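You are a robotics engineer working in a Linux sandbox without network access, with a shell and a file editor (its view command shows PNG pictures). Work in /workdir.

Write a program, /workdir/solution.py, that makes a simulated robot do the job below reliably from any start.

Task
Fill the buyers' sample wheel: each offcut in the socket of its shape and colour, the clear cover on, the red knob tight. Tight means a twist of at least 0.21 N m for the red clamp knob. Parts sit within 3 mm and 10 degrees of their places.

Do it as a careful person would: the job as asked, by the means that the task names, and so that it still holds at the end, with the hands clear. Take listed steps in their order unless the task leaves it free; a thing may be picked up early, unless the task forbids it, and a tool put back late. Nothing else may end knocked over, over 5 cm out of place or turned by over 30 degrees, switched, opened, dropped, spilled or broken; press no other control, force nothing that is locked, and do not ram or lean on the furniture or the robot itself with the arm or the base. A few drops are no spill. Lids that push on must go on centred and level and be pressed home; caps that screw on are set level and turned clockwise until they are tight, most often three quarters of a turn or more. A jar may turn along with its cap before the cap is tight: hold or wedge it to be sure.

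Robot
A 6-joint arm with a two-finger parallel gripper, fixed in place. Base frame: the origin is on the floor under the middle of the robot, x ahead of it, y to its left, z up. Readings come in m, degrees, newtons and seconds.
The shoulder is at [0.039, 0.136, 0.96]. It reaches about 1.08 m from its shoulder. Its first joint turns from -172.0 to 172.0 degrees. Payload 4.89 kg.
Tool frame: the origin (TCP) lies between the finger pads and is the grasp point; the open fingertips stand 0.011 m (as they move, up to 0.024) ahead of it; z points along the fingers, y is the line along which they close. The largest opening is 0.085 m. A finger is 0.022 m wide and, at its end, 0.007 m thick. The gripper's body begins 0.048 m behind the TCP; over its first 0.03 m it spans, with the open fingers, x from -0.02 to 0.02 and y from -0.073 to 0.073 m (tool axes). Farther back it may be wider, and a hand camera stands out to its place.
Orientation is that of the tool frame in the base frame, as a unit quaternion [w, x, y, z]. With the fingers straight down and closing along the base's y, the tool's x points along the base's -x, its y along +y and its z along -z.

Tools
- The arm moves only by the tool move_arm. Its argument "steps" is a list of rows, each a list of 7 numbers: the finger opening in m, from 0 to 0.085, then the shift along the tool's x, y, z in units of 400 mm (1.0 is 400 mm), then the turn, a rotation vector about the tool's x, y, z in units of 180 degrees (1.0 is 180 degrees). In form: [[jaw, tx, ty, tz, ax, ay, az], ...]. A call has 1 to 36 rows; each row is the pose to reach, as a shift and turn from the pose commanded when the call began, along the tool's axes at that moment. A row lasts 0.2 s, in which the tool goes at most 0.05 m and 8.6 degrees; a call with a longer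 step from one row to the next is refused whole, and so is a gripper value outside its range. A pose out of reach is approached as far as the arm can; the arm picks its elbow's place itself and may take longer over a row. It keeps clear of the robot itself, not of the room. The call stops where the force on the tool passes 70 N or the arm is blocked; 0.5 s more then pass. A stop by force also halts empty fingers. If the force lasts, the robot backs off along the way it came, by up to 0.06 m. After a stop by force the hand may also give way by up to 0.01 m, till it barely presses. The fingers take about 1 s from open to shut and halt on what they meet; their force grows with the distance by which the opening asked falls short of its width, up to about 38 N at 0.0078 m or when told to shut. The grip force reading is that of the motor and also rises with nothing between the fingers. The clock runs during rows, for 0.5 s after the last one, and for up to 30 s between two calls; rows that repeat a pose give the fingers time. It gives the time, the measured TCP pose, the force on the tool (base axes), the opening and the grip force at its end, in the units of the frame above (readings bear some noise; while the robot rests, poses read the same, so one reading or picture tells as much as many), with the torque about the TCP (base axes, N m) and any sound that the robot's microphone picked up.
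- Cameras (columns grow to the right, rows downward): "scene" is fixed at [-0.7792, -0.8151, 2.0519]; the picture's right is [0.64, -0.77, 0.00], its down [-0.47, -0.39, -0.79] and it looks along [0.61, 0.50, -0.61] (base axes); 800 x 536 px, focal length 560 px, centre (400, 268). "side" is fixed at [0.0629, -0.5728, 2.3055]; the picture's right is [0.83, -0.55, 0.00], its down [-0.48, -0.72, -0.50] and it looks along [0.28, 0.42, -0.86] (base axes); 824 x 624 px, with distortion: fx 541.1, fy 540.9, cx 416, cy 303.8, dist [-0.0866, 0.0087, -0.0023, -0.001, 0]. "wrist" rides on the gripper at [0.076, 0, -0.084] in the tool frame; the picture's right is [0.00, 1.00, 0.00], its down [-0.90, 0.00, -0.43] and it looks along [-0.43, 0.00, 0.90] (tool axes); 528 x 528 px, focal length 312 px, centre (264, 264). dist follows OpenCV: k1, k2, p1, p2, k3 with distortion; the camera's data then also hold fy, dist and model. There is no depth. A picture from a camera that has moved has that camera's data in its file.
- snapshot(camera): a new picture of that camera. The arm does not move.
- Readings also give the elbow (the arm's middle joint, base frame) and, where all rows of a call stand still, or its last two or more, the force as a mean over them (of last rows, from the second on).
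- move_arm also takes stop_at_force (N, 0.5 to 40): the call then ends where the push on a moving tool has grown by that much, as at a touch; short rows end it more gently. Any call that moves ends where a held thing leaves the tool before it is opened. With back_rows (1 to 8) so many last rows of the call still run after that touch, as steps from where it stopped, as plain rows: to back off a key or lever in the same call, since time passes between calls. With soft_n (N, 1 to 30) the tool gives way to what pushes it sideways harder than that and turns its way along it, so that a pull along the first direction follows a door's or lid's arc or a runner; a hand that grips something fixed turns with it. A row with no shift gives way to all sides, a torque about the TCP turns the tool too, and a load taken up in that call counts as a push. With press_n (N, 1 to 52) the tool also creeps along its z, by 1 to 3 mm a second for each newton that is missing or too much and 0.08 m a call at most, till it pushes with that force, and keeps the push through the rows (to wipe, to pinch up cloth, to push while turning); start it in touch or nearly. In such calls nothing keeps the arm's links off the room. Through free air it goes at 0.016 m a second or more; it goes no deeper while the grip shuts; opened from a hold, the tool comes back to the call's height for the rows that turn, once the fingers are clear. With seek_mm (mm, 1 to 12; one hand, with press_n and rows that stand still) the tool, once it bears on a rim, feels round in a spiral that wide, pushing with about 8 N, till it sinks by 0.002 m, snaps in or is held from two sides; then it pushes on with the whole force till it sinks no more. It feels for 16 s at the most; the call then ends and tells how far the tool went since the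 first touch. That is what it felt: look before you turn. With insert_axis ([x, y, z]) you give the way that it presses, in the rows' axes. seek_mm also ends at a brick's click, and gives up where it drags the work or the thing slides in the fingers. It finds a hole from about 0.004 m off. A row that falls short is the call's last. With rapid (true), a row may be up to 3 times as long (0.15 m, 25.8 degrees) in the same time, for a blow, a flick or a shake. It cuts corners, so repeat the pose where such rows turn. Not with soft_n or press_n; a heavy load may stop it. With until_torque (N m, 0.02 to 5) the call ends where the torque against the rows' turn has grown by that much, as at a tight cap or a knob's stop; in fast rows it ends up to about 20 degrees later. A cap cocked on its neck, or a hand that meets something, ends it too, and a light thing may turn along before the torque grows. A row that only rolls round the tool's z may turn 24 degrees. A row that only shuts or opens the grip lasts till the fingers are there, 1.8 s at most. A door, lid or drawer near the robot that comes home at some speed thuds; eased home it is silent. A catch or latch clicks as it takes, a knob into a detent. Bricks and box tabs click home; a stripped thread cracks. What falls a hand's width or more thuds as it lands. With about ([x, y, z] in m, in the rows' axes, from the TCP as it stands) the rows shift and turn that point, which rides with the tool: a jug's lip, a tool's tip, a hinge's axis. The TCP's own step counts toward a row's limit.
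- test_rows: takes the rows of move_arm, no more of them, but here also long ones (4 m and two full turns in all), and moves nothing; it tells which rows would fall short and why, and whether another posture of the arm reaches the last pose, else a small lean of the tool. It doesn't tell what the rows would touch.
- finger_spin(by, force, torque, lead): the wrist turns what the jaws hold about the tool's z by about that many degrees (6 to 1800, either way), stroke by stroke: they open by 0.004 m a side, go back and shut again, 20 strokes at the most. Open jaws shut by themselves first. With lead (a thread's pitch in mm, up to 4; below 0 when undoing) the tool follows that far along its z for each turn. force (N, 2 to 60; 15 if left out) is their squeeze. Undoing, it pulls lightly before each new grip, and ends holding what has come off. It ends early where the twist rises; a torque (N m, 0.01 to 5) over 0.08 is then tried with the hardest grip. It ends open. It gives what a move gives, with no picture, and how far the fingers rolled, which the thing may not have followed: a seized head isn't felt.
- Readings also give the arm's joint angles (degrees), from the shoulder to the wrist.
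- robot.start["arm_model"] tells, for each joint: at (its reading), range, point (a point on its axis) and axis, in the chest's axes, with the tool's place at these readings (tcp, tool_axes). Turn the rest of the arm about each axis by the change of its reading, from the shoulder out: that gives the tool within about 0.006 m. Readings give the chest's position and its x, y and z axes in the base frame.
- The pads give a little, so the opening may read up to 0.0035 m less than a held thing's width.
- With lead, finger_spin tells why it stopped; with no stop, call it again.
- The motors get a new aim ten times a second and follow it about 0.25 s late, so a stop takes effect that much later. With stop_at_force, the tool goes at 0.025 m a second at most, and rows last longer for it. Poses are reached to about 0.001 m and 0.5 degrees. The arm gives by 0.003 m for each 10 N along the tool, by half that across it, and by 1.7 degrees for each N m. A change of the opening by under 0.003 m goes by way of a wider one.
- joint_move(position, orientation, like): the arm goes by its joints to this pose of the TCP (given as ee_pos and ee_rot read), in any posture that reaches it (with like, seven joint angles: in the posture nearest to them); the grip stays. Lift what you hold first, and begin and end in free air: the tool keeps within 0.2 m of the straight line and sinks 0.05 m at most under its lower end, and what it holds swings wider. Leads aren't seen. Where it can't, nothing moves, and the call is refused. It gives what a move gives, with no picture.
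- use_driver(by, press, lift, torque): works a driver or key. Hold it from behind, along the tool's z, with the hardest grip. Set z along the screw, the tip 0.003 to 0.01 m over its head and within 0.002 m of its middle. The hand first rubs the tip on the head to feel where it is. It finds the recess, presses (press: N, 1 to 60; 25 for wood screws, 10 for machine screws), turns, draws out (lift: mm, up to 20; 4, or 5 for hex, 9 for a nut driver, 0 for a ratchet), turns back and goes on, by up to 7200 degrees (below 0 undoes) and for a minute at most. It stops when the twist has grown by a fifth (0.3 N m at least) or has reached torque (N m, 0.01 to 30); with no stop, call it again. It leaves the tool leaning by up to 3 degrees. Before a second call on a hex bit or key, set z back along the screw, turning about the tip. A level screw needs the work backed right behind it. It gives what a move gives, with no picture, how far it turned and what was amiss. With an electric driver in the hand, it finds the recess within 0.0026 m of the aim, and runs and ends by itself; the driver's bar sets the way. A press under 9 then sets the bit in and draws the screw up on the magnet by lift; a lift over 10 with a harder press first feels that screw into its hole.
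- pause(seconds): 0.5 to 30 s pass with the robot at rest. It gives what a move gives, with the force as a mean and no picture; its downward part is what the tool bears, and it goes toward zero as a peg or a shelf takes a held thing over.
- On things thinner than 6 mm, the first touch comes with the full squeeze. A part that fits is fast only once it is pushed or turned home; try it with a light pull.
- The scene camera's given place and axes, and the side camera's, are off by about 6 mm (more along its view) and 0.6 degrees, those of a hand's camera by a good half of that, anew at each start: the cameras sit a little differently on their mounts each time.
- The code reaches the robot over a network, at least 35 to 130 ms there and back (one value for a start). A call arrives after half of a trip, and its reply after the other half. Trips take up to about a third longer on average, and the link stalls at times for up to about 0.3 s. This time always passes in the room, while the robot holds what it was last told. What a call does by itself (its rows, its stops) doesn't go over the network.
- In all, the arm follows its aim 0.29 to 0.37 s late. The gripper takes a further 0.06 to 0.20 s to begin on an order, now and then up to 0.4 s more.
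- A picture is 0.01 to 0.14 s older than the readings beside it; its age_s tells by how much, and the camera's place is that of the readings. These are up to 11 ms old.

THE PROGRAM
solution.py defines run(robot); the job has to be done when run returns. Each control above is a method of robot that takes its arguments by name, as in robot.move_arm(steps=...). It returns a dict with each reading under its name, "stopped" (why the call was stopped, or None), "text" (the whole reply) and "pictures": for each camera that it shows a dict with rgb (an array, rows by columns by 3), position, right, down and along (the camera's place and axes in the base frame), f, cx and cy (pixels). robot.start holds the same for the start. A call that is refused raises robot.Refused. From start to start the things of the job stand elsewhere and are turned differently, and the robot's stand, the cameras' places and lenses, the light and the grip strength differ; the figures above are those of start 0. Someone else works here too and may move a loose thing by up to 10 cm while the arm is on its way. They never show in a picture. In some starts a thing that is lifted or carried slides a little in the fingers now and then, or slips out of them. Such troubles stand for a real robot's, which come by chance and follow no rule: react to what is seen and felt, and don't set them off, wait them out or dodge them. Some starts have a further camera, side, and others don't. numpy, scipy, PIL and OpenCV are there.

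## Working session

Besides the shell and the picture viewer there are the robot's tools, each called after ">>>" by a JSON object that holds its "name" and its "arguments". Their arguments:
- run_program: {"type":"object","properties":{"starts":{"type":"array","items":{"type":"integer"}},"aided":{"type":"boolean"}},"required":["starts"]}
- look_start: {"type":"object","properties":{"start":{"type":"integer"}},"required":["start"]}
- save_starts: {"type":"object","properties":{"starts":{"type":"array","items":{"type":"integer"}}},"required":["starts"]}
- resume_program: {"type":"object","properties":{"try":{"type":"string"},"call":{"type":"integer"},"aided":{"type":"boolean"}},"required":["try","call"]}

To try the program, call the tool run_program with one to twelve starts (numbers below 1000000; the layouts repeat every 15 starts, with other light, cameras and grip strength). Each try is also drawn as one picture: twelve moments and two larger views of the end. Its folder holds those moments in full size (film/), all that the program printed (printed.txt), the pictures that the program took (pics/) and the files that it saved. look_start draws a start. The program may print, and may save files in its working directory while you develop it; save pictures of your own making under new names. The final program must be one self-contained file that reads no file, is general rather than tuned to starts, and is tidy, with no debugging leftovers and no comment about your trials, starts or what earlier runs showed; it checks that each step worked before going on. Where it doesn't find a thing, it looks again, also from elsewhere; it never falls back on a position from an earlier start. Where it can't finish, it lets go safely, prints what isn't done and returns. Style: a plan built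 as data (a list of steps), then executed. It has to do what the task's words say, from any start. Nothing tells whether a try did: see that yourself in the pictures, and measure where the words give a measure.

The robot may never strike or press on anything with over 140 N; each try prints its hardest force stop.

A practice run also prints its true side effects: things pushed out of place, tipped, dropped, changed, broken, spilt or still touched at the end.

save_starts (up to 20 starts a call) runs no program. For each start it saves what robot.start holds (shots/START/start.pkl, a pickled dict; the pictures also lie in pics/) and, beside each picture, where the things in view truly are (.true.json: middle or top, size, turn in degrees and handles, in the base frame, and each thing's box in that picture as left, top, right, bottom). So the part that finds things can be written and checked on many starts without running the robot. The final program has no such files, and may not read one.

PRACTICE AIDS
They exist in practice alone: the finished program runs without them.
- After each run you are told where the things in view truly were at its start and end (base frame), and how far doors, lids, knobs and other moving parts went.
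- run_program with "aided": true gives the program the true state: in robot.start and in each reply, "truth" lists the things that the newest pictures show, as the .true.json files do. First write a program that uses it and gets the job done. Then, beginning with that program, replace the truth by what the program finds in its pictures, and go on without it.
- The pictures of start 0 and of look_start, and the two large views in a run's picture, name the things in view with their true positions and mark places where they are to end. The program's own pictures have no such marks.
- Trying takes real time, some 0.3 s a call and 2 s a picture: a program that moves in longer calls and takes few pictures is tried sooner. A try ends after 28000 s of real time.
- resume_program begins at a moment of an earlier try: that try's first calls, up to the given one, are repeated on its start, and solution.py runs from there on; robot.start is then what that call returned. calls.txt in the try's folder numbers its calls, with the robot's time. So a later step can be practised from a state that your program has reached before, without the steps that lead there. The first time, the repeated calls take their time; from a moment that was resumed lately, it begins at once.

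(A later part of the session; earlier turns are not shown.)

```bash
cd /workdir && cat dev/parts/10_head.py dev/parts/20_parts.py dev/parts/30_arm.py
```

```text
"""Fill the buyers' sample wheel: nine offcuts, the clear cover, the red clamp knob.

The wrist camera surveys the bench and is calibrated on the wheel's labels. Every part is then
located by fitting its model to the pictures, gripped with as little lean as reach and room
allow, checked in the hand, and lowered into its place under force control.
Lengths are in metres, angles in degrees, poses are 4 x 4 matrices in the base frame.
"""
from dataclasses import dataclass, replace
from functools import cache
from itertools import islice, product

import cv2
import numpy as np
from scipy.spatial.transform import Rotation


class Trouble(Exception):
    """A step did not work out; the text says what was seen or felt."""


class Slipped(Trouble):
    """The part is no longer between the fingers."""


# ---------------------------------------------------------------------------- poses

def shift(x=0.0, y=0.0, z=0.0):
    pose = np.eye(4)
    pose[:3, 3] = x, y, z
    return pose


def turn(x=0.0, y=0.0, z=0.0):
    """A rotation given as a rotation vector in degrees."""
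    pose = np.eye(4)
    pose[:3, :3] = cv2.Rodrigues(np.radians([x, y, z]))[0]
    return pose


def pose_of(position, axes):
    pose = shift(*position)
    pose[:3, :3] = axes
    return pose


def inverse(pose):
    return pose_of(-pose[:3, :3].T @ pose[:3, 3], pose[:3, :3].T)


def apply(pose, points):
    return np.asarray(points) @ pose[:3, :3].T + pose[:3, 3]


def rotation_vector(pose):
    return Rotation.from_matrix(pose[:3, :3]).as_rotvec(degrees=True)


def heading(vector):
    return np.degrees(np.arctan2(vector[1], vector[0]))


def wrap(angle, period=360.0):
    return (angle + period / 2) % period - period / 2


def tilt(pose):
    """Angle between a pose's z axis and the vertical."""
    return np.degrees(np.arccos(np.clip(pose[2, 2], -1, 1)))


def apart(a, b):
    """Horizontal distance between two poses."""
    return np.hypot(*(a[:2, 3] - b[:2, 3]))


def norm(vectors):
    return np.sqrt((np.asarray(vectors) ** 2).sum(-1))


def unit(vectors):
    return vectors / np.maximum(norm(vectors), 1e-12)[..., None]


def circle(radius, count):
    angles = np.radians(90 + np.arange(count) * 360 / count)
    return radius * np.c_[np.cos(angles), np.sin(angles)]


def rectangle(width, depth):
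    return np.array([[1, 1], [-1, 1], [-1, -1], [1, -1]]) * [width / 2, depth / 2]


def grown(outline, margin):
    """A convex outline with its sides moved outward."""
    normals = unit(np.roll(outline, -1, 0) - outline)[:, ::-1] * [1, -1]
    before = np.roll(normals, 1, 0)
    return outline + margin * (normals + before) / (1 + (normals * before).sum(1, keepdims=True))


def at_height(outline, z):
    return np.c_[outline, np.full(len(outline), z)]


# ---------------------------------------------------------------------------- the parts

BENCH = 0.74
BENCH_TINT = (-0.19, -0.12, 0)          # a tint is log(R/G), log(B/G), log brightness over the bench's
TRAY_SIZE, TRAY_FLOOR, TRAY_RIM = (0.215, 0.235), 0.004, 0.012
LEAFLET_WIDTH, LEAFLET_DEPTH, LEAFLET_HEIGHT = 0.42, 0.193, 0.265
# The wheel, in its own frame: the origin is on the bench under the post.
WHEEL_RADIUS, WHEEL_TOP, COLLAR_TOP, SOCKET_CIRCLE = 0.108, 0.012, 0.026, 0.066
COLLAR_WALL, SHOULDER_TOP, STUD_TOP = 0.0042, 0.053, 0.092
LABEL_CIRCLE, LABEL_SIZE = 0.097, (0.045, 0.0145)
THREAD_START, THREAD_PITCH_MM = 0.0846, 1.25
TIGHT, TIGHTEN_TO = 0.21, 0.3           # N m


@dataclass(eq=False)
class Part:
    """A convex prism; its frame has the origin in the middle of its foot and z along its axis."""
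    name: str
    outline: np.ndarray                 # counterclockwise
    height: float
    symmetry: int                       # equal orientations in a full turn; 0 for a round part
    tint: tuple
    seat: float                         # height of its foot when it has been put on the wheel
    rim: float                          # height of what its foot has to get past on the way there
    socket: float | None = None         # bearing of its socket on the wheel
    grips: tuple = (0,)                 # turns of the closing line from the part's y
    bare: float = 0.017                 # the fingers keep this far above its foot
    bevel: float = 0.0
    boss: float = 0.0                   # height of a narrower step at its foot
    bore: float = 0.0                   # radius of a hole along its axis
    flange: float = 0.0                 # radius of a disc round its foot


def offcut(name, outline, symmetry, tint, socket, grips=(0,)):
    return Part(name, outline, 0.04, symmetry, tint, WHEEL_TOP, COLLAR_TOP, socket, grips, bevel=0.0007)


HALF_ROUND = np.array([[0.014 * np.cos(a), 0.014 * np.sin(a) - 0.007] for a in np.linspace(0, np.pi, 11)])
OFFCUTS = [                             # in the order that the leaflet shows
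    offcut("copper round", circle(0.011, 20), 0, (0.5, -0.54, 0.05), -10),
    offcut("aluminium square", rectangle(0.02, 0.02), 4, (0, 0, 0.55), -50),
    offcut("brass hexagon", circle(0.0127, 6)[::-1, ::-1], 6, (0.2, -0.77, 0.15), -90),
    offcut("rusty steel flat", rectangle(0.026, 0.014), 2, (0.42, -0.33, -0.1), 110, (0, 90)),
    offcut("nylon rod", circle(0.008, 16), 0, (0, 0, 0.72), 70),
    offcut("cast iron pentagon", circle(0.013, 5), 5, (0.02, 0, -0.4), 30),
    offcut("lead half round", HALF_ROUND, 1, (-0.11, 0.17, 0.15), 230, (0, 90)),
    offcut("bakelite oval", circle(1, 20) * [0.014, 0.0085], 2, (0.92, -0.12, -0.1), 190, (0, 90)),
    offcut("zinc triangle", circle(0.0152, 3), 3, (0, 0, 0.3), 150)]
COVER = Part("clear cover", circle(0.015, 24), 0.024, 0, (0, 0, -0.43), SHOULDER_TOP, STUD_TOP,
             bare=0.0065, bore=0.0045, flange=0.082)
KNOB = Part("red clamp knob", circle(0.016, 24), 0.018, 0, (0.9, -0.18, 0), THREAD_START, STUD_TOP,
            bare=0.003, boss=0.005, bore=0.0042)
PARTS = [*OFFCUTS, COVER, KNOB]


def socket_frame(part):
    """The seated part in the wheel's frame; an offcut's y points at the post."""
    if part.socket is None:
        return shift(z=part.seat)
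    return turn(z=part.socket) @ shift(SOCKET_CIRCLE, 0, part.seat) @ turn(z=90)


# ---------------------------------------------------------------------------- the arm

DOWN = turn(y=180)                      # fingers straight down, closing along the base's y
ARM_BASE = np.array([0.06, 0.0, 0.96])  # where the first two joint axes meet
UPPER_ARM, FOREARM, WRIST_OFFSET, WRIST_LINK, HAND_LENGTH = 0.425, 0.392, 0.134, 0.1, 0.242
LOWEST_JOINTS = np.array([-165, -85, 14, -60, 25, -171])
HIGHEST_JOINTS = np.array([165, 105, 158, 265, 155, 171])
OPEN = 0.085
NOMINAL_CAMERA = shift(0.077, 0, -0.0857) @ turn(y=-25.5) @ turn(z=90)


def wrist_chain(tool):
    """Joint angles (elbow up) for a tool pose, and the centres of wrist and elbow."""
    along = tool[:3, 2]
    wrist = tool[:3, 3] - HAND_LENGTH * along - ARM_BASE
    q1 = np.arctan2(wrist[1], wrist[0]) - np.arcsin(min(1, WRIST_OFFSET / np.hypot(*wrist[:2])))
    ahead, left = np.array([np.cos(q1), np.sin(q1), 0]), np.array([-np.sin(q1), np.cos(q1), 0])
    link = unit(np.cross(along, left))
    inner = wrist - WRIST_LINK * link
    out, up = inner @ ahead, inner[2]
    bend = (out ** 2 + up ** 2 - UPPER_ARM ** 2 - FOREARM ** 2) / (2 * UPPER_ARM * FOREARM)
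    q3 = np.arccos(np.clip(bend, -1, 1))
    q2 = np.arctan2(out, up) - np.arctan2(FOREARM * np.sin(q3), UPPER_ARM + FOREARM * np.cos(q3))
    q4 = q2 + q3 + np.arctan2(link[2], link @ ahead)
    q5 = np.arccos(-along @ left)
    zero = np.cross(link, along)
    q6 = np.arctan2(np.cross(zero, tool[:3, 1]) @ along, zero @ tool[:3, 1])
    forearm_end = inner - (WRIST_OFFSET - 0.007) * left
    elbow = UPPER_ARM * (np.sin(q2) * ahead + [0, 0, np.cos(q2)])
    centres = np.array([wrist, inner, forearm_end, elbow]) + ARM_BASE
    return np.degrees([q1, q2, q3, q4, q5, q6]), centres


def reachable(tool, slack=0.0):
    joints = wrist_chain(tool)[0]
    return bool(np.all(joints > LOWEST_JOINTS - slack) and np.all(joints < HIGHEST_JOINTS + slack))


def fingertips_ahead(opening):
    """How far the fingertips stand ahead of the TCP; they swing on links of 57 mm."""
    return 0.024 - 0.057 + np.sqrt(0.057 ** 2 - (opening / 2 - 0.006) ** 2)


def lattice(xs, ys, zs, radius):
    return np.array([[x, y, z, radius] for x in xs for y in ys for z in zs])


def hand_spheres(opening):
    """The gripper and its camera as spheres (x, y, z, radius) in the tool frame."""
    tip, pad = fingertips_ahead(opening), opening / 2
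    sides = np.array([-1, 1])
    return np.vstack([
        lattice([-0.0085, 0, 0.0085], sides * (pad + 0.0037), tip - np.array([0.003, 0.009, 0.015]), 0.0037),
        lattice([-0.006, 0.006], sides * (pad + 0.006), tip - np.array([0.023, 0.032]), 0.0065),
        lattice([-0.007, 0.007], sides * (pad + 0.012), [tip - 0.046], 0.012),
        lattice([-0.006, 0.006], sides * (pad + 0.021), [tip - 0.056], 0.013),
        lattice([0], np.linspace(-1, 1, 5) * (0.04 + pad / 3), [-0.068], 0.022),
        lattice([0], sides * 0.04, [-0.095], 0.025),
        lattice([0], [0], [-0.11, -0.15, -0.19], 0.045),
        lattice([0.082], sides * 0.01, [-0.097], 0.028),
        lattice([0.055], [0], [-0.125], 0.022)])


def arm_spheres(tool):
    wrist, inner, forearm_end, elbow = wrist_chain(tool)[1]
    centres = [wrist, inner, (inner + forearm_end) / 2, *np.linspace(forearm_end, elbow, 6)]
    return np.c_[centres, np.full(len(centres), 0.062)]


def placed(pose, spheres):
    return np.c_[apply(pose, spheres[:, :3]), spheres[:, 3]]


def lean_and_spin(tool):
    """A tool pose as position, lean away from straight down, and spin within the wrist's range."""
    axis = np.cross([0, 0, -1], tool[:3, 2])
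    lean = unit(axis) * np.degrees(np.arctan2(norm(axis), -tool[2, 2]))
    spin = heading((turn(*-lean) @ tool)[:3, 1]) - 90
    joints = wrist_chain(tool)[0]
    around = joints[0] - joints[5]
    return np.r_[tool[:3, 3], lean, around + wrap(spin - around)]


def between(start, goal, step):
    """Poses from start (left out) to goal along a straight line, each one row apart."""
    a, b = lean_and_spin(start), lean_and_spin(goal)
    turning = norm(b[3:6] - a[3:6]) + abs(b[6] - a[6])
    count = int(max(1, np.ceil(norm(b[:3] - a[:3]) / step), np.ceil(turning / 7.5)))
    return [shift(*v[:3]) @ turn(*v[3:6]) @ turn(z=v[6]) @ DOWN for v in np.linspace(a, b, count + 1)[1:]]


def camera_pose(picture):
    axes = np.c_[picture["right"], picture["down"], picture["along"]]
    return pose_of(picture["position"], Rotation.from_matrix(axes).as_matrix())


class Arm:
    """Moves the tool through poses and keeps its latest readings."""

    def __init__(self, robot):
        self.robot = robot
        self.jaw = OPEN
        self.mount = np.eye(4)          # true camera pose relative to the reported one
        self.camera_samples, self.bench_tints = [], []
        self.read(robot.start)

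    def read(self, reply):
        w, x, y, z = reply["ee_rot"]
        self.measured = pose_of(reply["ee_pos"], Rotation.from_quat([x, y, z, w]).as_matrix())
        self.tool = self.measured
        self.opening = reply["grip_width"]
        self.reply = reply
        return reply["stopped"]

    def call(self, control, **arguments):
        try:
            return self.read(getattr(self.robot, control)(**arguments))
        except self.robot.Refused as refusal:
            raise Trouble(f"{control} was refused: {refusal}") from None

    def follow(self, poses, **options):
        """Run through the poses; returns why the arm stopped early, if it did."""
        for first in range(0, len(poses), 36):
            steps = [inverse(self.tool) @ pose for pose in poses[first:first + 36]]
            rows = [[self.jaw, *map(float, step[:3, 3] / 0.4), *map(float, rotation_vector(step) / 180)]
                    for step in steps]
            if stopped := self.call("move_arm", steps=rows, **options):
                return stopped
        return None

    def line(self, goal, step=0.025, **options):
        return self.follow(between(self.tool, goal, step), **options)

    def set_jaw(self, opening):
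        self.jaw = float(np.clip(opening, 0, OPEN))
        self.follow([self.tool])

    def snapshot(self):
        """A wrist picture. Its camera pose is steadier than the TCP reading and refines it."""
        picture = self.robot.snapshot(camera="wrist")["pictures"]["wrist"]
        reported = camera_pose(picture)
        self.camera_samples.append(inverse(self.measured) @ reported)
        samples = np.array(self.camera_samples)
        in_tool = pose_of(samples[:, :3, 3].mean(0), Rotation.from_matrix(samples[:, :3, :3]).mean().as_matrix())
        self.tool = reported @ inverse(in_tool)
        return View(picture, reported, self)
```

```bash
cd /workdir && cat dev/parts/40_view.py
```

```text
# ---------------------------------------------------------------------------- pictures

def block(xs, ys, zs):
    return np.array([[x, y, z] for x in xs for y in ys for z in zs])


def sample(image, pixels):
    """The image at pixel positions of any shape (..., 2), interpolated."""
    flat = pixels.reshape(-1, 2).astype(np.float32)
    count = len(flat)
    grid = np.resize(flat, (count // 1024 + 1, 1024, 2))
    values = cv2.remap(image, grid, None, cv2.INTER_LINEAR, borderMode=cv2.BORDER_CONSTANT)
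    return values.reshape(-1, *image.shape[2:])[:count].reshape(pixels.shape[:-1] + image.shape[2:])


def doubled_directions(image, faint):
    """The direction of the edge at each pixel, as a vector at twice its angle; short where it is faint."""
    dx, dy = (cv2.Sobel(image, -1, *order, scale=0.125) for order in ((1, 0), (0, 1)))
    xx, yy, xy = (np.einsum("ijk,ijk->ij", a, b) for a, b in ((dx, dx), (dy, dy), (dx, dy)))
    return np.dstack([yy - xx, -2 * xy]) / (xx + yy + faint)[..., None]


class View:
    """A wrist picture, with what is needed to project into it."""

    def __init__(self, picture, reported, arm):
        self.reported, self.arm = reported, arm
        self.tool, self.opening = arm.tool, arm.opening
        self.focal = picture["f"]
        self.centre = np.array([picture["cx"], picture["cy"]]) - 0.5
        self.rgb = cv2.GaussianBlur(picture["rgb"].astype(np.float32), (0, 0), 0.7)
        logs = np.log(self.rgb + 12)
        self.tint = np.dstack([logs[..., 0] - logs[..., 1], logs[..., 2] - logs[..., 1], logs.mean(-1)])
        self.balance_on_bench()
        self.contrast = self.tint * np.float32([2.5, 2.5, 1])
        self.mask_gripper()
        self.fields = {}

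    @property
    def camera(self):
        return self.reported @ self.arm.mount

    def pixels(self, in_camera):
        return in_camera[..., :2] / np.maximum(in_camera[..., 2:], 0.01) * self.focal + self.centre

    def project(self, points):
        return self.pixels(apply(inverse(self.camera), points))

    def balance_on_bench(self):
        """Take the colour cast and the strength of the light out of the tints."""
        tints = self.tint[::4, ::4].reshape(-1, 3)
        self.arm.bench_tints.append(np.median(tints[tints[:, 0] <= np.percentile(tints[:, 0], 20)], 0))
        bench = np.median(self.arm.bench_tints, 0)
        green = norm(tints[:, :2] - bench[:2]) < 0.05
        if green.mean() > 0.05:
            bench[2] = np.median(tints[green, 2])
        self.tint -= bench - BENCH_TINT

    def mask_gripper(self):
        tip, pad = fingertips_ahead(self.opening), self.opening / 2 + 0.001
        blocks = [block([-0.02, 0.02], [-0.04, 0.04], [-0.049, -0.075])]
        for side in (-1, 1):
            blocks.append(np.vstack([block([-0.012, 0.012], side * (pad + np.array([0, 0.008])), [tip + 0.001]),
                                     block([-0.012, 0.012], side * (pad + np.array([0, 0.016])), [tip - 0.038])]))
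            blocks.append(np.vstack([block([-0.02, 0.02], side * (pad + np.array([-0.003, 0.045])), [tip - 0.04]),
                                     block([-0.02, 0.02], side * np.array([0.005, 0.075]), [-0.075])]))
        self.free = np.zeros(self.rgb.shape[:2], np.float32)
        self.free[2:-2, 2:-2] = 1
        for corners in blocks:
            hull = cv2.convexHull(self.project(apply(self.tool, corners)).astype(np.int32))
            cv2.fillConvexPoly(self.free, hull, 0)

    def shows(self, pixels):
        return sample(self.free, pixels) > 0.99

    def edge_field(self, blur):
        """Each pixel's edge direction as a vector at twice its angle, and whether the pixel is free."""
        if blur not in self.fields:
            directions = doubled_directions(cv2.GaussianBlur(self.contrast, (0, 0), blur), 0.0005 / (1 + blur) ** 2)
            self.fields[blur] = np.dstack([directions * self.free[..., None], self.free])
        return self.fields[blur]

    def likeness(self, part):
        """How well each pixel's colour suits a part, in shade or with a glint, and whether it is free."""
        if part not in self.fields:
            gaps = []
            for gloss in (0, 0.3, 0.6, 0.9):
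                off = self.tint - np.float32(part.tint) * np.float32([1 - gloss, 1 - gloss, 1])
                off[..., 2] = np.maximum(np.abs(off[..., 2] + 0.2 - 0.7 * gloss) - 0.3, 0)
                gaps.append(norm(off * np.float32([5, 5, 2])) + 0.6 * gloss)
            self.fields[part] = np.dstack([np.exp(-0.5 * np.min(gaps, 0) ** 2) * self.free, self.free])
        return self.fields[part]


def along_edges(starts, ends, spacing):
    """Points spread over straight edges, their directions, and the edge that each lies on."""
    counts = np.maximum(1, np.round(norm(ends - starts) / spacing)).astype(int)
    edge = np.repeat(np.arange(len(counts)), counts)
    share = (np.concatenate([np.arange(count) for count in counts]) + 0.5) / counts[edge]
    return starts[edge] + share[:, None] * (ends - starts)[edge], unit(ends - starts)[edge], edge


def edge_pixels(view, to_camera, points, directions):
    """Where edge points fall in the picture, and the normals that point to their right."""
    pixels = view.pixels(apply(to_camera, points))
    tangent = unit(view.pixels(apply(to_camera, points + 0.001 * directions)) - pixels)
    return pixels, np.stack([-tangent[:, 1], tangent[:, 0]], -1)


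def nearest_edges(view, pixels, normals, reach, bright_inside):
    """For each point, the offset along its normal to the best edge within reach, and its strength."""
    offsets = np.arange(-reach - 1, reach + 1.01, 0.5)
    spots = pixels[:, None] + offsets[:, None] * normals[:, None]
    tangents = normals[:, None, ::-1] * [1, -1]
    image = view.rgb / 100 if bright_inside else view.contrast
    profile = sum(sample(image, spots + k * tangents) for k in (-1, 0, 1)) / 3
    steps = profile[:, :-2] - profile[:, 2:]
    slope = steps.mean(-1) if bright_inside else norm(steps)
    offsets = offsets[1:-1]
    peaks = (slope[:, 1:-1] >= slope[:, :-2]) & (slope[:, 1:-1] > slope[:, 2:])
    merit = peaks * np.sqrt(np.maximum(slope[:, 1:-1], 0)) * np.exp(-0.5 * (offsets[1:-1] / reach) ** 2)
    best, rows = merit.argmax(1) + 1, np.arange(len(pixels))
    before, peak, after = slope[rows, best - 1], slope[rows, best], slope[rows, best + 1]
    fine = np.clip(0.5 * (before - after) / np.minimum(before - 2 * peak + after, -1e-6), -0.5, 0.5)
    return offsets[best] + 0.5 * fine, peak * (merit.max(1) > 0)


def fit_edges(views, edges, to_camera, spread, reaches, bright_inside=False):
    """Find the parameters that lay a model's edges on those in the pictures.

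    edges(eye) gives the model's points and directions as seen from a place in its frame;
    to_camera(view, parameters) its pose in a camera. The parameters start at zero and are
    expected within their spread. Also returns the share of the edge points that found an edge.
    """
    spread = np.asarray(spread, float)
    scaled, support = np.zeros(len(spread)), 0.0
    for reach in reaches:
        slopes, misses, strengths = [], [], []
        for view in views:
            pose = to_camera(view, scaled * spread)
            points, directions = edges(inverse(pose)[:3, 3])
            pixels, normals = edge_pixels(view, pose, points, directions)
            seen = view.shows(pixels)
            if seen.sum() < 8:
                continue
            points, pixels, normals = points[seen], pixels[seen], normals[seen]
            miss, strength = nearest_edges(view, pixels, normals, reach, bright_inside)
            nudged = [view.pixels(apply(to_camera(view, (scaled + 0.01 * axis) * spread), points))
                      for axis in np.eye(len(spread))]
            slopes.append(((np.array(nudged) - pixels) * normals).sum(-1).T / 0.01)
            misses.append(miss)
            strengths.append(strength)
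        if not slopes:
            break
        slopes, misses, strengths = map(np.concatenate, (slopes, misses, strengths))
        trust = np.clip(strengths / (0.25 if bright_inside else 0.1), 0, 1) ** 2
        step = np.zeros(len(spread))
        for scale in (reach / 2, reach / 3, reach / 4, reach / 4):
            weights = trust / (1 + ((misses - slopes @ step) / scale) ** 2) ** 2
            normal = slopes.T @ (slopes * weights[:, None]) + np.eye(len(spread))
            step = np.linalg.solve(normal, slopes.T @ (weights * misses) - scaled)
        scaled = scaled + step
        support = np.mean((np.abs(misses - slopes @ step) < 0.9) & (trust > 0.2))
    return scaled * spread, support


def nudge(parameters):
    """A small pose change from three shifts and three turns."""
    return shift(*parameters[:3]) @ turn(*parameters[3:6])


@cache
def wireframe(part):
    """A part's face planes; points on its edges, their directions, and the two faces that meet there."""
    foot, top = at_height(part.outline, part.boss + part.bevel), at_height(part.outline, part.height - part.bevel)
    normals = np.cross(unit(np.roll(foot, -1, 0) - foot), [0, 0, 1])
    planes = np.vstack([np.c_[normals, -(normals * foot).sum(1)], [0, 0, -1, part.boss], [0, 0, 1, -part.height]])
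    sides, bore, below, above = np.arange(len(foot)), circle(part.bore, 12), -2, -1
    rings = [(top, sides, above)]
    if not part.flange:
        rings.append((foot, sides, below))
    if part.bore:
        rings.append((at_height(bore, part.height), above, above))
    if part.boss:
        rings += [(at_height(outline, 0), below, below) for outline in (bore, 0.8 * part.outline)]
    edges = [(foot, top, sides, np.roll(sides, 1))] + [(ring, np.roll(ring, -1, 0), *faces) for ring, *faces in rings]
    points, directions, edge = along_edges(*(np.vstack([e[k] for e in edges]) for k in (0, 1)), 0.003)
    left, right = (np.concatenate([np.broadcast_to(e[k], len(e[0])) for e in edges])[edge] for k in (2, 3))
    crease = ((planes[left, :3] * planes[right, :3]).sum(1) < 0.7) | (left == right)
    return planes, points, directions, left, right, crease


def visible_edges(part, eyes, thin=1):
    """Which of a part's edge points can be seen from places in its frame."""
    planes, _, _, left, right, crease = wireframe(part)
    facing = eyes @ planes[:, :3].T + planes[:, 3] > 0
    left, right = facing[..., left[::thin]], facing[..., right[::thin]]
    return (left != right) | (left & crease[::thin])


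def part_edges(part, eye):
    seen = visible_edges(part, eye)
    return wireframe(part)[1][seen], wireframe(part)[2][seen]


def fit_standing(views, part, pose, reaches, spread=(0.004, 0.004, 0.0003)):
    """The pose of a part that rests on a level surface, and the share of its edges that was found."""
    def moved(p):
        return shift(*pose[:3, 3] + p[:3]) @ turn(z=p[3]) @ pose_of([0, 0, 0], pose[:3, :3])
    found, support = fit_edges(views, lambda eye: part_edges(part, eye),
                               lambda view, p: inverse(view.camera) @ moved(p),
                               [*spread, 10 if part.symmetry else 0.01], reaches)
    return moved(found), support


def fit_fallen(views, part, pose, reaches):
    """The pose of a part that may lie in any way, and the share of its edges that was found."""
    def moved(p):
        return pose @ shift(z=part.height / 2) @ nudge(p) @ shift(z=-part.height / 2)
    found, support = fit_edges(views, lambda eye: part_edges(part, eye),
                               lambda view, p: inverse(view.camera) @ moved(p),
                               [0.002, 0.002, 0.002, 5, 5, 8 if part.symmetry else 0.01], reaches)
    return moved(found), support


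def fit_held(view, part, in_hand):
    """A held part's pose in the tool frame, and the share of its edges that was found."""
    def moved(p):
        return shift(*p[:3]) @ pad @ turn(y=p[3]) @ inverse(pad) @ in_hand @ turn(z=p[4])
    pad = shift(z=0.013)
    found, support = fit_edges([view], lambda eye: part_edges(part, eye),
                               lambda view, p: inverse(view.camera) @ view.tool @ moved(p),
                               [0.0005, 0.0002, 0.0003, 0.3, 1.5 if part.symmetry else 0.01], (3, 2, 1.5))
    return moved(found), support


def label_edges(_eye=None):
    corners = at_height(rectangle(*LABEL_SIZE), WHEEL_TOP)
    labels = [apply(turn(z=part.socket) @ shift(LABEL_CIRCLE) @ turn(z=90), corners) for part in OFFCUTS]
    ends = [np.roll(label, -1, 0) for label in labels]
    return along_edges(np.vstack(labels), np.vstack(ends), 0.005)[:2]


def fit_wheel(views, wheel, reaches=(4, 2, 1.5)):
    """The wheel's pose from its labels, and the share of their edges that was found."""
    def moved(p):
        return wheel @ shift(p[0], p[1]) @ turn(z=p[2])
    found, support = fit_edges(views, label_edges, lambda view, p: inverse(view.camera) @ moved(p),
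                               [0.005, 0.005, 3], reaches, bright_inside=True)
    return moved(found), support


def fit_mount(views, wheel, mount):
    """The camera's mounting error and the wheel's pose, from views with the hand turned."""
    def moved(p):
        return wheel @ shift(p[6], p[7]) @ turn(z=p[8])
    found, support = fit_edges(views, label_edges,
                               lambda view, p: inverse(view.reported @ mount @ nudge(p)) @ moved(p),
                               [0.004, 0.004, 0.008, 0.5, 0.5, 0.5, 0.005, 0.005, 3], (10, 8, 5, 3, 2, 1.5),
                               bright_inside=True)
    return mount @ nudge(found), moved(found), support
```

```bash
cd /workdir && cat dev/parts/50_find.py dev/parts/55_fallen.py
```

```text
# ---------------------------------------------------------------------------- searching the bench

WORK_AREA = np.array([[0.22, -1.0], [1.22, 0.4]])


class Patch:
    """A grid on the bench onto which views are laid and in which templates are sought."""

    def __init__(self, corners, cell):
        self.cell = cell
        self.xy = np.stack(np.meshgrid(*(np.arange(*span, cell) for span in corners.T), indexing="ij"), -1)

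    def laid(self, view, image, height):
        """The image on this grid at a height, and where the view shows the grid."""
        pixels = view.project(np.dstack([self.xy, np.broadcast_to(height, self.xy.shape[:2])]))
        return sample(image, pixels), view.shows(pixels).astype(np.float32)

    def tints(self, views, height):
        """A mosaic in which each cell comes mostly from the steepest view of it."""
        total, weights = 0, 1e-6
        for view in views:
            tint, shown = self.laid(view, view.tint, height)
            weight = shown / (1 + (norm(self.xy - view.camera[:2, 3]) / 0.15) ** 2) ** 2
            total, weights = total + tint * weight[..., None], weights + weight
        return np.float32(total / weights[..., None])

    def edge_directions(self, views, height):
        """The mean over the views of each cell's edge direction, as a vector at twice its angle."""
        total, count = 0, 0.25
        for view in views:
            contrast, shown = self.laid(view, view.contrast, height)
            shown = cv2.erode(shown, np.ones((3, 3)))
            total, count = total + doubled_directions(contrast, 0.0005) * shown[..., None], count + shown
        return total / count[..., None]

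    def relief(self, prisms):
        """How high prisms, each given as (pose, outline, height), stand over the bench."""
        heights = np.zeros(self.xy.shape[:2], np.float32)
        for pose, outline, height in prisms:
            corners = apply(pose, np.vstack([at_height(outline, 0), at_height(outline, height)]))
            cells = np.int32(np.round((corners[:, :2] - self.xy[0, 0]) / self.cell))[:, ::-1]
            heights = np.maximum(heights, cv2.fillConvexPoly(0 * heights, cv2.convexHull(cells.copy()),
                                                             corners[:, 2].max() - BENCH))
        return heights

    def search(self, layers, template, yaws, count, spacing):
        """The best places of a template as (score, x, y, yaw); template(yaw) gives points and weights."""
        layers = cv2.split(layers)
        best, best_yaw = np.full(layers[0].shape, -np.inf, np.float32), np.zeros(layers[0].shape)
        for yaw in yaws:
            points, weights = template(yaw)
            cells = np.round(points[:, :2] / self.cell).astype(int)
            half = np.abs(cells).max()
            kernels = np.zeros((2 * half + 1, 2 * half + 1, len(layers)), np.float32)
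            np.add.at(kernels, tuple(cells.T + half), weights.reshape(len(points), -1))
            score = sum(cv2.filter2D(layer, -1, kernels[..., k], borderType=cv2.BORDER_CONSTANT)
                        for k, layer in enumerate(layers))
            best_yaw[score > best] = yaw
            best = np.maximum(best, score)
        found = []
        for _ in range(count):
            at = np.unravel_index(best.argmax(), best.shape)
            found.append((best[at], *self.xy[at], best_yaw[at]))
            cv2.circle(best, (int(at[1]), int(at[0])), round(spacing / self.cell), -np.inf, -1)
        return found


def round_outline(outline, z, spacing):
    """Points along a closed outline, and its direction at each."""
    corners = at_height(outline, z)
    return along_edges(corners, np.roll(corners, -1, 0), spacing)[:2]


def turning(points, weights):
    return lambda yaw: (apply(turn(z=yaw), points), weights)


def opposed(inside, outside):
    """A template that scores 1 where a layer is 1 at all points inside and 0 at all points outside."""
    weights = np.r_[np.full(len(inside), 1 / len(inside)), np.full(len(outside), -1 / len(outside))]
    return turning(np.vstack([inside, outside]), weights)


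def paleness(tints):
    return np.clip((tints[..., 2] - 0.1) / 0.2, 0, 1) * np.clip((0.2 - norm(tints[..., :2])) / 0.08, 0, 1)


def wheel_template():
    dark = (0.02, 0, -0.3)
    marks = [(at_height(circle(0.035, 45), 0), dark)]
    for part in OFFCUTS:
        label = turn(z=part.socket) @ shift(LABEL_CIRCLE)
        marks += [(apply(label, block([-0.003, 0.003], np.linspace(-0.016, 0.016, 4), [0])), (0, 0, 0.4)),
                  (apply(turn(z=20) @ label, block([-0.006, 0, 0.006], [-0.002, 0.002], [0])), dark),
                  (apply(socket_frame(part), round_outline(part.outline * 1.2, 0, 0.005)[0]), part.tint)]
    weights = np.vstack([np.tile(tint, (len(points), 1)) for points, tint in marks])
    weights = (weights - weights.mean(0)) * [2, 2, 1]
    return turning(np.vstack([points for points, _ in marks]), weights / len(weights))


def find_furnishings(views):
    """Candidates for the wheel (best first), the trays, the leaflet, and places of bare bench."""
    def on_bench(found, least):
        return [shift(x, y, BENCH) @ turn(z=yaw) for score, x, y, yaw in found if score > least]

    patch = Patch(WORK_AREA, 0.004)
    tints = patch.tints(views, BENCH + WHEEL_TOP)
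    wheels = patch.search(np.clip(tints, -0.6, 0.6), wheel_template(), range(0, 360, 5), 3, 0.1)
    tray = opposed(*(round_outline(rectangle(*np.add(TRAY_SIZE, more)), 0, 0.005)[0] for more in (-0.022, 0.022)))
    trays = patch.search(paleness(tints), tray, range(-90, 90, 3), 2, 0.2)
    front, half = -LEAFLET_DEPTH / 2, LEAFLET_WIDTH / 2
    depths, ends = front + np.linspace(0.004, 0.012, 5), np.array([[-1], [1]]) * np.linspace(0.004, 0.02, 5)
    sides = np.array([[-half], [half]])
    leaflet = opposed(
        np.vstack([block([front + 0.003, front + 0.007], np.linspace(-half, half, 60), [0]),
                   block(depths, (sides - ends).ravel(), [0])]),
        np.vstack([block([front - 0.003, front - 0.007], np.linspace(-half, half, 60), [0]),
                   block(depths, (sides + ends).ravel(), [0])]))
    leaflets = patch.search(paleness(patch.tints(views, BENCH)), leaflet, np.arange(-30, 30, 1.5), 1, 0.2)
    bare = cv2.blur(np.float32(norm(tints[..., :2] - BENCH_TINT[:2]) < 0.12), (21, 21)) > 0.9
    spots = patch.xy[::5, ::5][bare[::5, ::5]]
    return on_bench(wheels, 0.1), on_bench(trays, 0.55), on_bench(leaflets, 0.6), spots


def floor_under(xy, trays):
    """The height of what carries a part at these places."""
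    height = np.full(xy.shape[:-1], BENCH)
    for tray in trays:
        inside = np.abs((xy - tray[:2, 3]) @ tray[:2, :2]) < np.divide(TRAY_SIZE, 2)
        height[inside.all(-1)] = BENCH + TRAY_FLOOR
    return height


def top_template(part):
    points, directions = round_outline(part.outline - 0.0003 * unit(part.outline), 0, 0.0015)

    def template(yaw):
        doubled = 2 * (np.arctan2(directions[:, 0], directions[:, 1]) - np.radians(yaw))
        return apply(turn(z=yaw), points), np.c_[np.cos(doubled), np.sin(doubled)] / len(points)
    return template


def tint_gap(views, part, pose):
    """How far the colour at a pose is from a part's; its sides are darker, its top may glint white."""
    top = at_height(np.vstack([part.outline * 0.5, part.outline * 0.65]), part.height)
    core = block([-0.002, 0.002], [-0.002, 0.002], np.linspace(0.15, 0.5, 4) * part.height)
    gloss = np.array([0, 0.3, 0.6, 0.9])
    gaps = []
    for points, shade in ((top, 0), (core, -0.35)):
        tints = [np.median(sample(view.tint, pixels)[seen], 0) for view in views
                 for pixels in [view.project(apply(pose, points))] for seen in [view.shows(pixels)]
                 if seen.mean() > 0.5]
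        if tints:
            matt = np.add(part.tint, [0, 0, shade])
            looks = matt + gloss[:, None] * ([0, 0, part.tint[2] + 0.6] - matt)
            gaps.append((norm((np.median(tints, 0) - looks) * [5, 5, 0.9]) + 0.4 * gloss).min())
    return 0.7 * min(gaps) + 0.3 * max(gaps) if gaps else np.inf


def sightings(views, parts, corners, trays, is_free):
    """Where within the corners the parts stand, as {part: (pose, merit)}; a merit near 1 is a clear match."""
    patch = Patch(corners, 0.00125)
    floor = floor_under(patch.xy, trays)
    free = is_free(patch.xy)[..., None]
    fields = {height: patch.edge_directions(views, floor + height) * free for height in {p.height for p in parts}}
    candidates, found = [], {}
    for part in parts:
        yaws = range(0, 360 // part.symmetry, 10) if part.symmetry else [0]
        for score, x, y, yaw in patch.search(fields[part.height], top_template(part), yaws, 10, 0.015):
            pose = shift(x, y, floor_under(np.array([x, y]), trays)) @ turn(z=yaw)
            merit = score - 0.3 * tint_gap(views, part, pose)
            if merit > 0.15:
                pose, support = fit_standing(views, part, pose, (3, 2, 1.5))
                candidates.append((merit + 0.4 * support, part, pose))
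    for merit, part, pose in sorted(candidates, key=lambda candidate: -candidate[0]):
        if part not in found and all(apart(pose, other) > 0.016 for other, _ in found.values()):
            found[part] = pose, merit
    return found


# ---------------------------------------------------------------------------- parts that have slid or fallen

RANDOM = np.random.default_rng(0)


def match(views, part, poses, blur):
    """How well a part at each of many poses agrees with the views, in its edges and its colour."""
    thin = 1 + int(blur)
    points, directions = (np.float32(values[::thin].T) for values in wireframe(part)[1:3])
    ring = round_outline(part.outline * 0.6, 0, 0.008)[0]
    core = np.float32(np.vstack([ring + [0, 0, share * part.height] for share in (0.12, 0.5, 0.88)]).T)
    edges, colour = np.zeros((2, 3, len(poses)))
    for view in views:
        relative = np.float32(inverse(view.camera) @ poses)
        axes, origin = relative[:, :3, :3], relative[:, :3, 3:]
        seen = visible_edges(part, -(axes * origin).sum(1), thin)
        spots, along = (values.swapaxes(1, 2)[seen] for values in (axes @ points + origin, axes @ directions))
        u, v = (along[:, :2] * spots[:, 2:] - spots[:, :2] * along[:, 2:]).T
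        cosine, sine, free = sample(view.edge_field(blur), view.pixels(spots)).T
        agreement = (cosine * (u * u - v * v) + sine * 2 * u * v) / (u * u + v * v + 1e-4)
        edges += [np.bincount(seen.nonzero()[0], weights, len(poses)) for weights in (agreement, free, None)]
        like = sample(view.likeness(part), view.pixels((axes @ core + origin).swapaxes(1, 2))).mean(1)
        colour += [*like.T, np.ones(len(poses))]
    least = min(0.4, 1.6 / len(views))
    edges, colour = (total / np.maximum(shown, least * count) for total, shown, count in (edges, colour))
    return edges + 0.6 * (colour - 0.7)


def merit_of(views, part, fit):
    """A fit's pose and its merit, which is above 1 for a clear match."""
    pose, support = fit
    return pose, match(views, part, pose[None], 0.6)[0] + 0.4 * support


def verify(views, part, pose):
    """A part's pose refined where it is expected, and the merit of that."""
    return merit_of(views, part, fit_standing(views, part, pose, (4, 3, 2, 1.5)))


def nudges(parameters):
    """Many pose changes, each from three shifts and three turns."""
    poses = np.tile(np.eye(4), (len(parameters), 1, 1))
    poses[:, :3, :3] = Rotation.from_rotvec(parameters[:, 3:], degrees=True).as_matrix()
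    poses[:, :3, 3] = parameters[:, :3]
    return poses


def evolve(poses, merit, freedoms, keep):
    """Improve the best of many poses by random steps along the freedoms, in ever finer rounds."""
    merits = np.concatenate([merit(batch, 2.0) for batch in np.array_split(poses, len(poses) // 5000 + 1)])
    for blur, scale in ((2.0, 1), (2.0, 0.8), (1.2, 0.7), (1.2, 0.5), (1.2, 0.4), (0.6, 0.3), (0.6, 0.2)):
        poses = poses[np.argsort(-merits)[:keep]]
        steps = RANDOM.normal(0, scale, (keep, 40, len(freedoms))) @ freedoms
        steps[:, 0] = 0
        trials = np.repeat(poses, 40, 0) @ nudges(steps.reshape(-1, 6))
        merits = merit(trials, blur).reshape(keep, 40)
        poses, merits = trials[40 * np.arange(keep) + merits.argmax(1)], merits.max(1)
        keep = int(keep * 0.53) + 1
    return poses[np.argsort(-merits)]


def find_held(view, part, in_hand, roll):
    """A held part's pose in the tool frame; it may have slid, pitched and (by some degrees) rolled."""
    middle = shift(*apply(in_hand, [0, 0, part.height / 2]))
    rest = inverse(middle) @ in_hand
    freedoms = np.array([[0.001, 0, 0, 0, 0, 0], [0, 0, 0.0012, 0, 0, 0], [0, 0, 0, 0, 3, 0],
                         [0, 0, 0, *in_hand[:3, 2] * roll / 4]])
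    slides = RANDOM.uniform(-0.002, 0.022, (2500, 1)) * np.r_[-view.tool[2, :3] * [1, 0, 1], 0, 0, 0]
    starts = middle @ nudges(slides + RANDOM.normal(0, 3.5, (2500, 4)) @ freedoms)
    slid = evolve(starts, lambda poses, blur: match([view], part, view.tool @ poses @ rest, blur), freedoms, 20)[0]
    fits = [fit_held(view, part, guess) for guess in (in_hand, slid @ rest)]
    stay, move = (merit_of([view], part, (view.tool @ pose, support))[1] for pose, support in fits)
    return fits[int(move > stay + 0.08)][0]


def resting_turns(part):
    """The orientations in which a part is likely to come to rest, apart from their heading."""
    if part.flange:
        return [np.eye(4)]
    normals = wireframe(part)[0][:2] if len(part.outline) < 8 else [(0, 1), (0, -1)]
    return [np.eye(4), turn(x=180), *(turn(x=90) @ turn(z=-90 - heading(normal)) for normal in normals)]


def turned_over(part, pose):
    return pose @ shift(z=part.height) @ turn(y=180)


def corners_of(part, pose):
    return apply(pose, np.vstack([at_height(part.outline, 0), at_height(part.outline, part.height)]))


def squared(part, pose, direction):
    """The pose turned about the part's middle till its axis is along or across a direction, and by how much."""
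    off = wrap(np.degrees(np.arccos(np.clip(pose[:3, 2] @ direction, -1, 1))), 90)
    middle = shift(*apply(pose, [0, 0, part.height / 2]))
    return middle @ turn(*unit(np.cross(pose[:3, 2], direction)) * off) @ inverse(middle) @ pose, abs(off)


def settled(part, pose, floor):
    """The pose made to stand or lie exactly on the floor, if it nearly does; an offcut's top is up."""
    if part in OFFCUTS and tilt(pose) > 90:
        pose = turned_over(part, pose)
    level, off = squared(part, pose, [0, 0, 1])
    gap = corners_of(part, level)[:, 2].min() - floor
    return shift(z=-gap) @ level if off < 7 and abs(gap) < 0.003 else pose


def find_fallen(views, part, corners, bench):
    """The best pose of a part within the corners, standing, lying or leaning, and its merit."""
    patch, middle, count = Patch(corners, 0.002), shift(z=part.height / 2), 60000
    floors, tops, solid = bench.reliefs(patch)
    hull = apply(inverse(middle), part_spheres(part)[::2, :3]).T

    def under(relief, xy):
        return BENCH + sample(relief, (xy - corners[0])[..., ::-1] / patch.cell)

    def lift(relief, poses):
        """How far each pose must rise to rest on a relief."""
        points = (poses[:, :3, :3] @ hull + poses[:, :3, 3:]).swapaxes(1, 2)
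        return (under(relief, points[..., :2]) - points[..., 2]).max(1)

    def misfit(poses):
        return 30 * (np.maximum(lift(solid, poses), 0) + np.maximum(-lift(tops, poses) - 0.004, 0))

    chance = 1e-9
    for height in (floors + 0.01, floors + 0.02, tops + 0.012):
        like = sum(patch.laid(view, view.likeness(part), BENCH + height)[0] for view in views)
        like = cv2.blur(like[..., 0] / np.maximum(like[..., 1], 1.5), (5, 5))
        chance = np.maximum(chance, np.float64(like) ** 6 * (solid < height))
    places = RANDOM.choice(patch.xy.reshape(-1, 2), count, p=chance.ravel() / chance.sum())
    headings = RANDOM.random((count, 1)) * [0, 0, 360]
    leans = RANDOM.normal(0, [0, 0, 0, 15, 15, 0], (count, 6)) * (RANDOM.random((count, 1)) < 0.4)
    poses = nudges(np.c_[at_height(places, BENCH), headings]) @ nudges(leans) @ RANDOM.choice(resting_turns(part), count)
    poses[0::2, 2, 3] += lift(solid, poses[0::2])
    poses[1::2, 2, 3] += lift(cv2.erode(tops, np.ones((5, 5))), poses[1::2])
    poses = evolve(poses, lambda poses, blur: match(views, part, poses @ inverse(middle), blur) - misfit(poses),
                   np.diag([0.002, 0.002, 0.002, 7, 7, 12 * bool(part.symmetry)]), 400)
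    fits = [merit_of(views, part, fit_fallen(views, part, pose @ inverse(middle), (3, 2, 1.5))) for pose in poses]
    pose, _ = max(fits, key=lambda fit: fit[1] - misfit(fit[0][None] @ middle)[0])
    pose, merit = verify(views, part, settled(part, pose, under(floors, (pose @ middle)[:2, 3])))
    return pose, merit - misfit(pose[None] @ middle)[0]
```

```bash
cd /workdir && cat dev/parts/60_room.py
```

```text
# ---------------------------------------------------------------------------- room to move

class Obstacles:
    """Convex prisms, each given as (pose, outline, height), on top of the bench."""

    def __init__(self, prisms):
        prisms = [(shift(z=BENCH - 1), rectangle(9, 9), 1), *prisms]
        self.frames = np.array([inverse(pose)[:3] for pose, _, _ in prisms])
        self.heights = np.array([[height] for _, _, height in prisms])
        walls = []
        for _, outline, _ in prisms:
            normals = unit(np.roll(outline, -1, 0) - outline)[:, ::-1] * [1, -1]
            walls.append(np.resize(np.c_[normals, -(normals * outline).sum(1)], (24, 3)))
        self.walls = np.array(walls)

    def clearance(self, spheres):
        """The smallest gap between any of the spheres and an obstacle."""
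        local = self.frames[..., :3] @ spheres[:, :3].T + self.frames[..., 3:]
        beside = (self.walls[..., :2] @ local[:, :2] + self.walls[..., 2:]).max(1)
        beyond = np.maximum(-local[:, 2], local[:, 2] - self.heights)
        return (np.hypot(np.maximum(beside, 0), np.maximum(beyond, 0)) - spheres[:, 3]).min()

    def room(self, tool, carried):
        """The clearance of the arm and of the spheres that ride on the tool; negative out of reach."""
        if not reachable(tool):
            return -1.0
        return self.clearance(np.vstack([placed(tool, carried), arm_spheres(tool)]))


def part_spheres(part):
    levels = np.linspace(0.002, part.height - 0.002, 4)
    centres = [block([0], [0], np.repeat(levels, 2)), *(round_outline(part.outline * 0.85, z, 0.006)[0] for z in levels)]
    centres += [round_outline(circle(radius, 36), 0.002, 0.007)[0] for radius in np.arange(part.flange, 0.02, -0.01)]
    return np.pad(np.vstack(centres), ((0, 0), (0, 1)), constant_values=0.002)


def route(start, goal, carried, obstacles, step):
    """The lowest and most direct way that keeps clear; it may rise, and draw in to turn the hand."""
    def aside(tool, rise, pull):
        outward = (tool[:3, 3] - ARM_BASE) * [1, 1, 0]
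        return shift(*unit(outward) * -np.clip(norm(outward) - 0.5, 0, pull)) @ shift(z=rise) @ tool

    least = min(0.012, *(0.8 * max(obstacles.room(end, carried), 0.0005) for end in (start, goal)))
    detours = [(rise, pull) for rise in (0, 0.02, 0.05, 0.1, 0.2) for pull in (0, 0.05, 0.12, 0.25)]
    for rise, pull in sorted(detours, key=lambda detour: 2 * detour[0] + detour[1]):
        level = max(start[2, 3], goal[2, 3]) + rise
        for rises in ([(0, 0)] if rise == 0 else []) + [(level - start[2, 3], level - goal[2, 3])]:
            stops = [start, aside(start, rises[0], pull), aside(goal, rises[1], pull), goal]
            legs = [leg for leg in zip(stops, stops[1:]) if not np.allclose(*leg)]
            if all(obstacles.room(pose, carried) >= least for leg in legs for pose in between(*leg, 0.01)):
                return [pose for leg in legs for pose in between(*leg, step)]
    raise Trouble("there is no clear way for the arm")


# ---------------------------------------------------------------------------- grips

LEANS = (0, 10, -10, 20, -20, 28, 36, 44)   # about the closing line; positive lifts the camera
PLAY = 0.011                                # opening beyond a part's width
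LIFT = 0.066                                # takes a part well over those that stand about
HALF_PAD = 0.011


@dataclass
class Grip:
    in_hand: np.ndarray                     # the part in the tool frame
    width: float
    opening: float                          # of the fingers as they come down round the part
    cost: float
    exact: bool                             # the pads square the part up, as is needed to insert it

    def tool(self, pose):
        return pose @ inverse(self.in_hand)


def exact_grips(part):
    """The ways to hold a standing part near its top; its symmetry adds none."""
    for lean, bearing, flip in product(LEANS, part.grips, (0, 180)[:1 + part.symmetry % 2]):
        outline = apply(turn(z=-bearing - flip), at_height(part.outline, 0))
        low, high = outline.min(0), outline.max(0)
        width, edge = high[1] - low[1], HALF_PAD * lean / 60
        tip = part.bare + (HALF_PAD - abs(edge)) * abs(np.sin(np.radians(lean)))
        tool = (turn(z=bearing + flip) @ shift(*(low + high)[:2] / 2, tip) @ DOWN @ turn(y=lean)
                @ shift(edge, 0, -fingertips_ahead(width)))
        yield Grip(inverse(tool), width, width + PLAY, max(lean, -1.5 * lean) + bearing / 7.5, True)


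def makeshift_grips(part, pose, count):
    """Random grips with a level closing line that hold a part well enough to move it, however it lies."""
    rings = [round_outline(part.outline, z, 0.002)[0] for z in np.linspace(part.boss, part.height, 14)]
    middle = apply(pose, [*(part.outline.min(0) + part.outline.max(0)) / 2, part.height / 2])
    surface = apply(pose, np.vstack(rings)) - middle
    bottom, top = surface[:, 2].min(), surface[:, 2].max()
    for _ in range(count):
        yaw = heading(pose[:3, 2]) + 90 * RANDOM.integers(4) if abs(pose[2, 2]) < 0.8 else RANDOM.uniform(0, 360)
        skew, lean, aside = RANDOM.normal(0, [12 * RANDOM.integers(2), 30, 0.005])
        gap = 0.002 + (top - bottom - 0.007) * RANDOM.random() ** 2 * (RANDOM.random() < 0.7)
        tip = bottom + gap + HALF_PAD * abs(np.sin(np.radians(lean)))
        pads = turn(z=yaw) @ shift(aside + tip * np.tan(np.radians(lean)), 0, tip) @ DOWN @ turn(y=lean)
        local = apply(inverse(pads), surface)
        pinched = local[(np.abs(local[:, 0]) < HALF_PAD - 0.001) & (local[:, 2] < -0.0015)]
        if abs(lean) > 60 or len(pinched) < 10:
            continue
        low, high = pinched[:, 1].min(), pinched[:, 1].max()
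        unreached = np.ptp(local[:, 1]) - (high - low)
        patches = [pinched[np.abs(pinched[:, 1] - side) < 0.001][:, [0, 2]] for side in (low, high)]
        stagger = norm(np.maximum(0, np.maximum(patches[0].min(0) - patches[1].max(0),
                                                patches[1].min(0) - patches[0].max(0))))
        if unreached > 0.0055 or stagger > 0.4 * (high - low):
            continue
        play = RANDOM.choice([0.006, PLAY])
        tool = turn(z=skew) @ pads @ shift(0, (low + high) / 2, -fingertips_ahead(high - low))
        swept = np.abs(apply(inverse(tool), surface)[:, 1]).max()
        cost = (abs(skew) + 4000 * unreached + 1500 * (abs(aside) + stagger) + 3000 * (PLAY - play)
                + 0.2 / max(top - bottom - gap, 0.004) + 30 * gap / (top - bottom))
        yield Grip(inverse(shift(*middle) @ tool) @ pose, high - low, 2 * swept + play, cost, False)


def alike(part, pose):
    """The poses that a part's symmetry makes equal to this one."""
    return [pose @ turn(z=angle) for angle in np.arange(0, 360, 360 / (part.symmetry or 24))]


def hovering(tool):
    return shift(z=0.045) @ tool @ shift(z=-0.035)


def best_of(poses, grip, obstacles, above=lambda tool: [shift(z=LIFT) @ tool]):
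    """Of several poses of a part, the one at which the hand has most ease, as (cost, pose)."""
    hand = hand_spheres(grip.opening)
    options = [(np.inf, None)]
    for pose in poses:
        tool = grip.tool(pose)
        if tool[2, 2] < -0.3 and all(obstacles.room(on_way, hand) > 0.0012 for on_way in (tool, *above(tool))):
            room, joints = obstacles.room(shift(z=0.005) @ tool, hand), wrist_chain(tool)[0]
            strain = abs(joints[5]) / 40 + max(0, 30 - joints[2]) / 2 + 30 * (1 + tool[2, 2]) ** 2
            options.append((4000 * max(0, 0.007 - room) + strain, pose))
    return min(options, key=lambda option: option[0])


def best_rest(part, grip, spots, obstacles):
    """How best to put a held part down on one of the spots, standing or else lying, as (cost, pose)."""
    places = [shift(*spot, BENCH) @ turn(z=yaw) for spot in spots for yaw in range(0, 360, 15)]
    ways_up = [np.eye(4), turned_over(part, np.eye(4))][:1 + (part in OFFCUTS)]
    standing = best_of([place @ way for place in places for way in ways_up], grip, obstacles)
    if standing[1] is not None or part.flange:
        return standing
    lying = turn(y=-90) @ turn(z=-heading(-grip.in_hand[2, :2])) @ shift(z=-part.height / 2)
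    lying = shift(z=-corners_of(part, lying)[:, 2].min()) @ lying
    cost, pose = best_of([place @ lying for place in places], grip, obstacles)
    return cost + 30, pose


def plan_move(part, pose, grips, goal_cost, obstacles):
    """The best grip on a part, counting in goal_cost(grip) for putting it down, and the pose to grip at."""
    best = np.inf, None
    for grip in sorted(grips, key=lambda grip: grip.cost):
        if grip.cost < best[0]:
            cost, pick = best_of(alike(part, pose) if grip.exact else [pose], grip, obstacles,
                                 lambda tool: [*(shift(z=z) @ tool for z in (LIFT, 0.015, 0.03)), hovering(tool)])
            if grip.cost + cost < best[0]:
                best = min(best, (grip.cost + cost + goal_cost(grip), (grip, pick)), key=lambda option: option[0])
    return best[1]


class Bench:
    """What is known of the things on the bench."""

    def __init__(self):
        self.wheel, self.trays, self.leaflets, self.bare_spots = None, [], [], []
        self.loose, self.last_known = {}, {}    # part: pose
        self.fitted = {}                        # part: pose in the wheel's frame

    def place(self, part, pose):
        self.loose[part] = self.last_known[part] = pose
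        return pose

    def floors(self):
        """The prisms on which a part can stand."""
        return [(self.wheel, circle(WHEEL_RADIUS, 24), WHEEL_TOP),
                *((tray, rectangle(*TRAY_SIZE), TRAY_FLOOR) for tray in self.trays)]

    def rims(self):
        prisms = [(self.wheel @ socket_frame(part), grown(part.outline, COLLAR_WALL), COLLAR_TOP - WHEEL_TOP)
                  for part in OFFCUTS]
        for tray in self.trays:
            for bearing in range(0, 360, 90):
                depth, width = TRAY_SIZE[::-1] if bearing % 180 else TRAY_SIZE
                prisms.append((tray @ turn(z=bearing) @ shift(depth / 2 - 0.002), rectangle(0.014, width), TRAY_RIM))
        return prisms

    def uprights(self, without=None):
        """The prisms of the post, the leaflet and the parts."""
        prisms = [(self.wheel, circle(0.009, 8), SHOULDER_TOP), (self.wheel, circle(0.0045, 8), STUD_TOP)]
        gable = np.array([[-LEAFLET_DEPTH / 2 - 0.004, 0], [LEAFLET_DEPTH / 2, 0], [0, LEAFLET_HEIGHT + 0.015]])
        for leaflet in self.leaflets:
            prisms.append((leaflet @ shift(y=LEAFLET_WIDTH / 2 + 0.01) @ turn(x=90), gable, LEAFLET_WIDTH + 0.02))
        poses = self.loose | {part: self.wheel @ pose for part, pose in self.fitted.items()}
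        for part, pose in poses.items():
            if part is not without:
                prisms.append((pose, part.outline, part.height))
                if part.flange:
                    prisms.append((pose, circle(part.flange, 24), 0.004))
        return prisms

    def obstacles(self, without=None):
        return Obstacles([] if self.wheel is None else self.floors() + self.rims() + self.uprights(without))

    def reliefs(self, patch):
        """Heights over the bench: of the floors, of everything, and of what no part can sink into."""
        floors, rims, uprights = (patch.relief(prisms) for prisms in (self.floors(), self.rims(), self.uprights()))
        solid = np.maximum(floors, uprights)
        return floors, cv2.dilate(np.maximum(solid, rims), np.ones((3, 3))), cv2.erode(solid, np.ones((4, 4)))

    def free_spots(self, part, near):
        """Some places on the bare bench near a pose, in easy reach and with room all round."""
        spots = self.bare_spots[np.abs(norm(self.bare_spots - ARM_BASE[:2]) - 0.63) < 0.15]
        obstacles = self.obstacles(without=part)
        ring = np.vstack([circle(radius, 36) for radius in np.arange(0.04 + part.flange, 0, -0.03)])
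        spheres = np.c_[at_height(ring, BENCH + 0.021), np.full(len(ring), 0.02)]
        free = (spot for spot in spots[np.argsort(norm(spots - near[:2, 3]))]
                if obstacles.clearance(placed(shift(*spot), spheres)) > 0)
        return list(islice(free, 0, 30, 10))

    def is_free(self, xy):
        """Which places are taken by neither the wheel nor the leaflet."""
        free = norm(xy - self.wheel[:2, 3]) > WHEEL_RADIUS
        for leaflet in self.leaflets:
            local = (xy - leaflet[:2, 3]) @ leaflet[:2, :2]
            free &= (local[..., 0] < -LEAFLET_DEPTH / 2) | (np.abs(local[..., 1]) > LEAFLET_WIDTH / 2)
        return free
```

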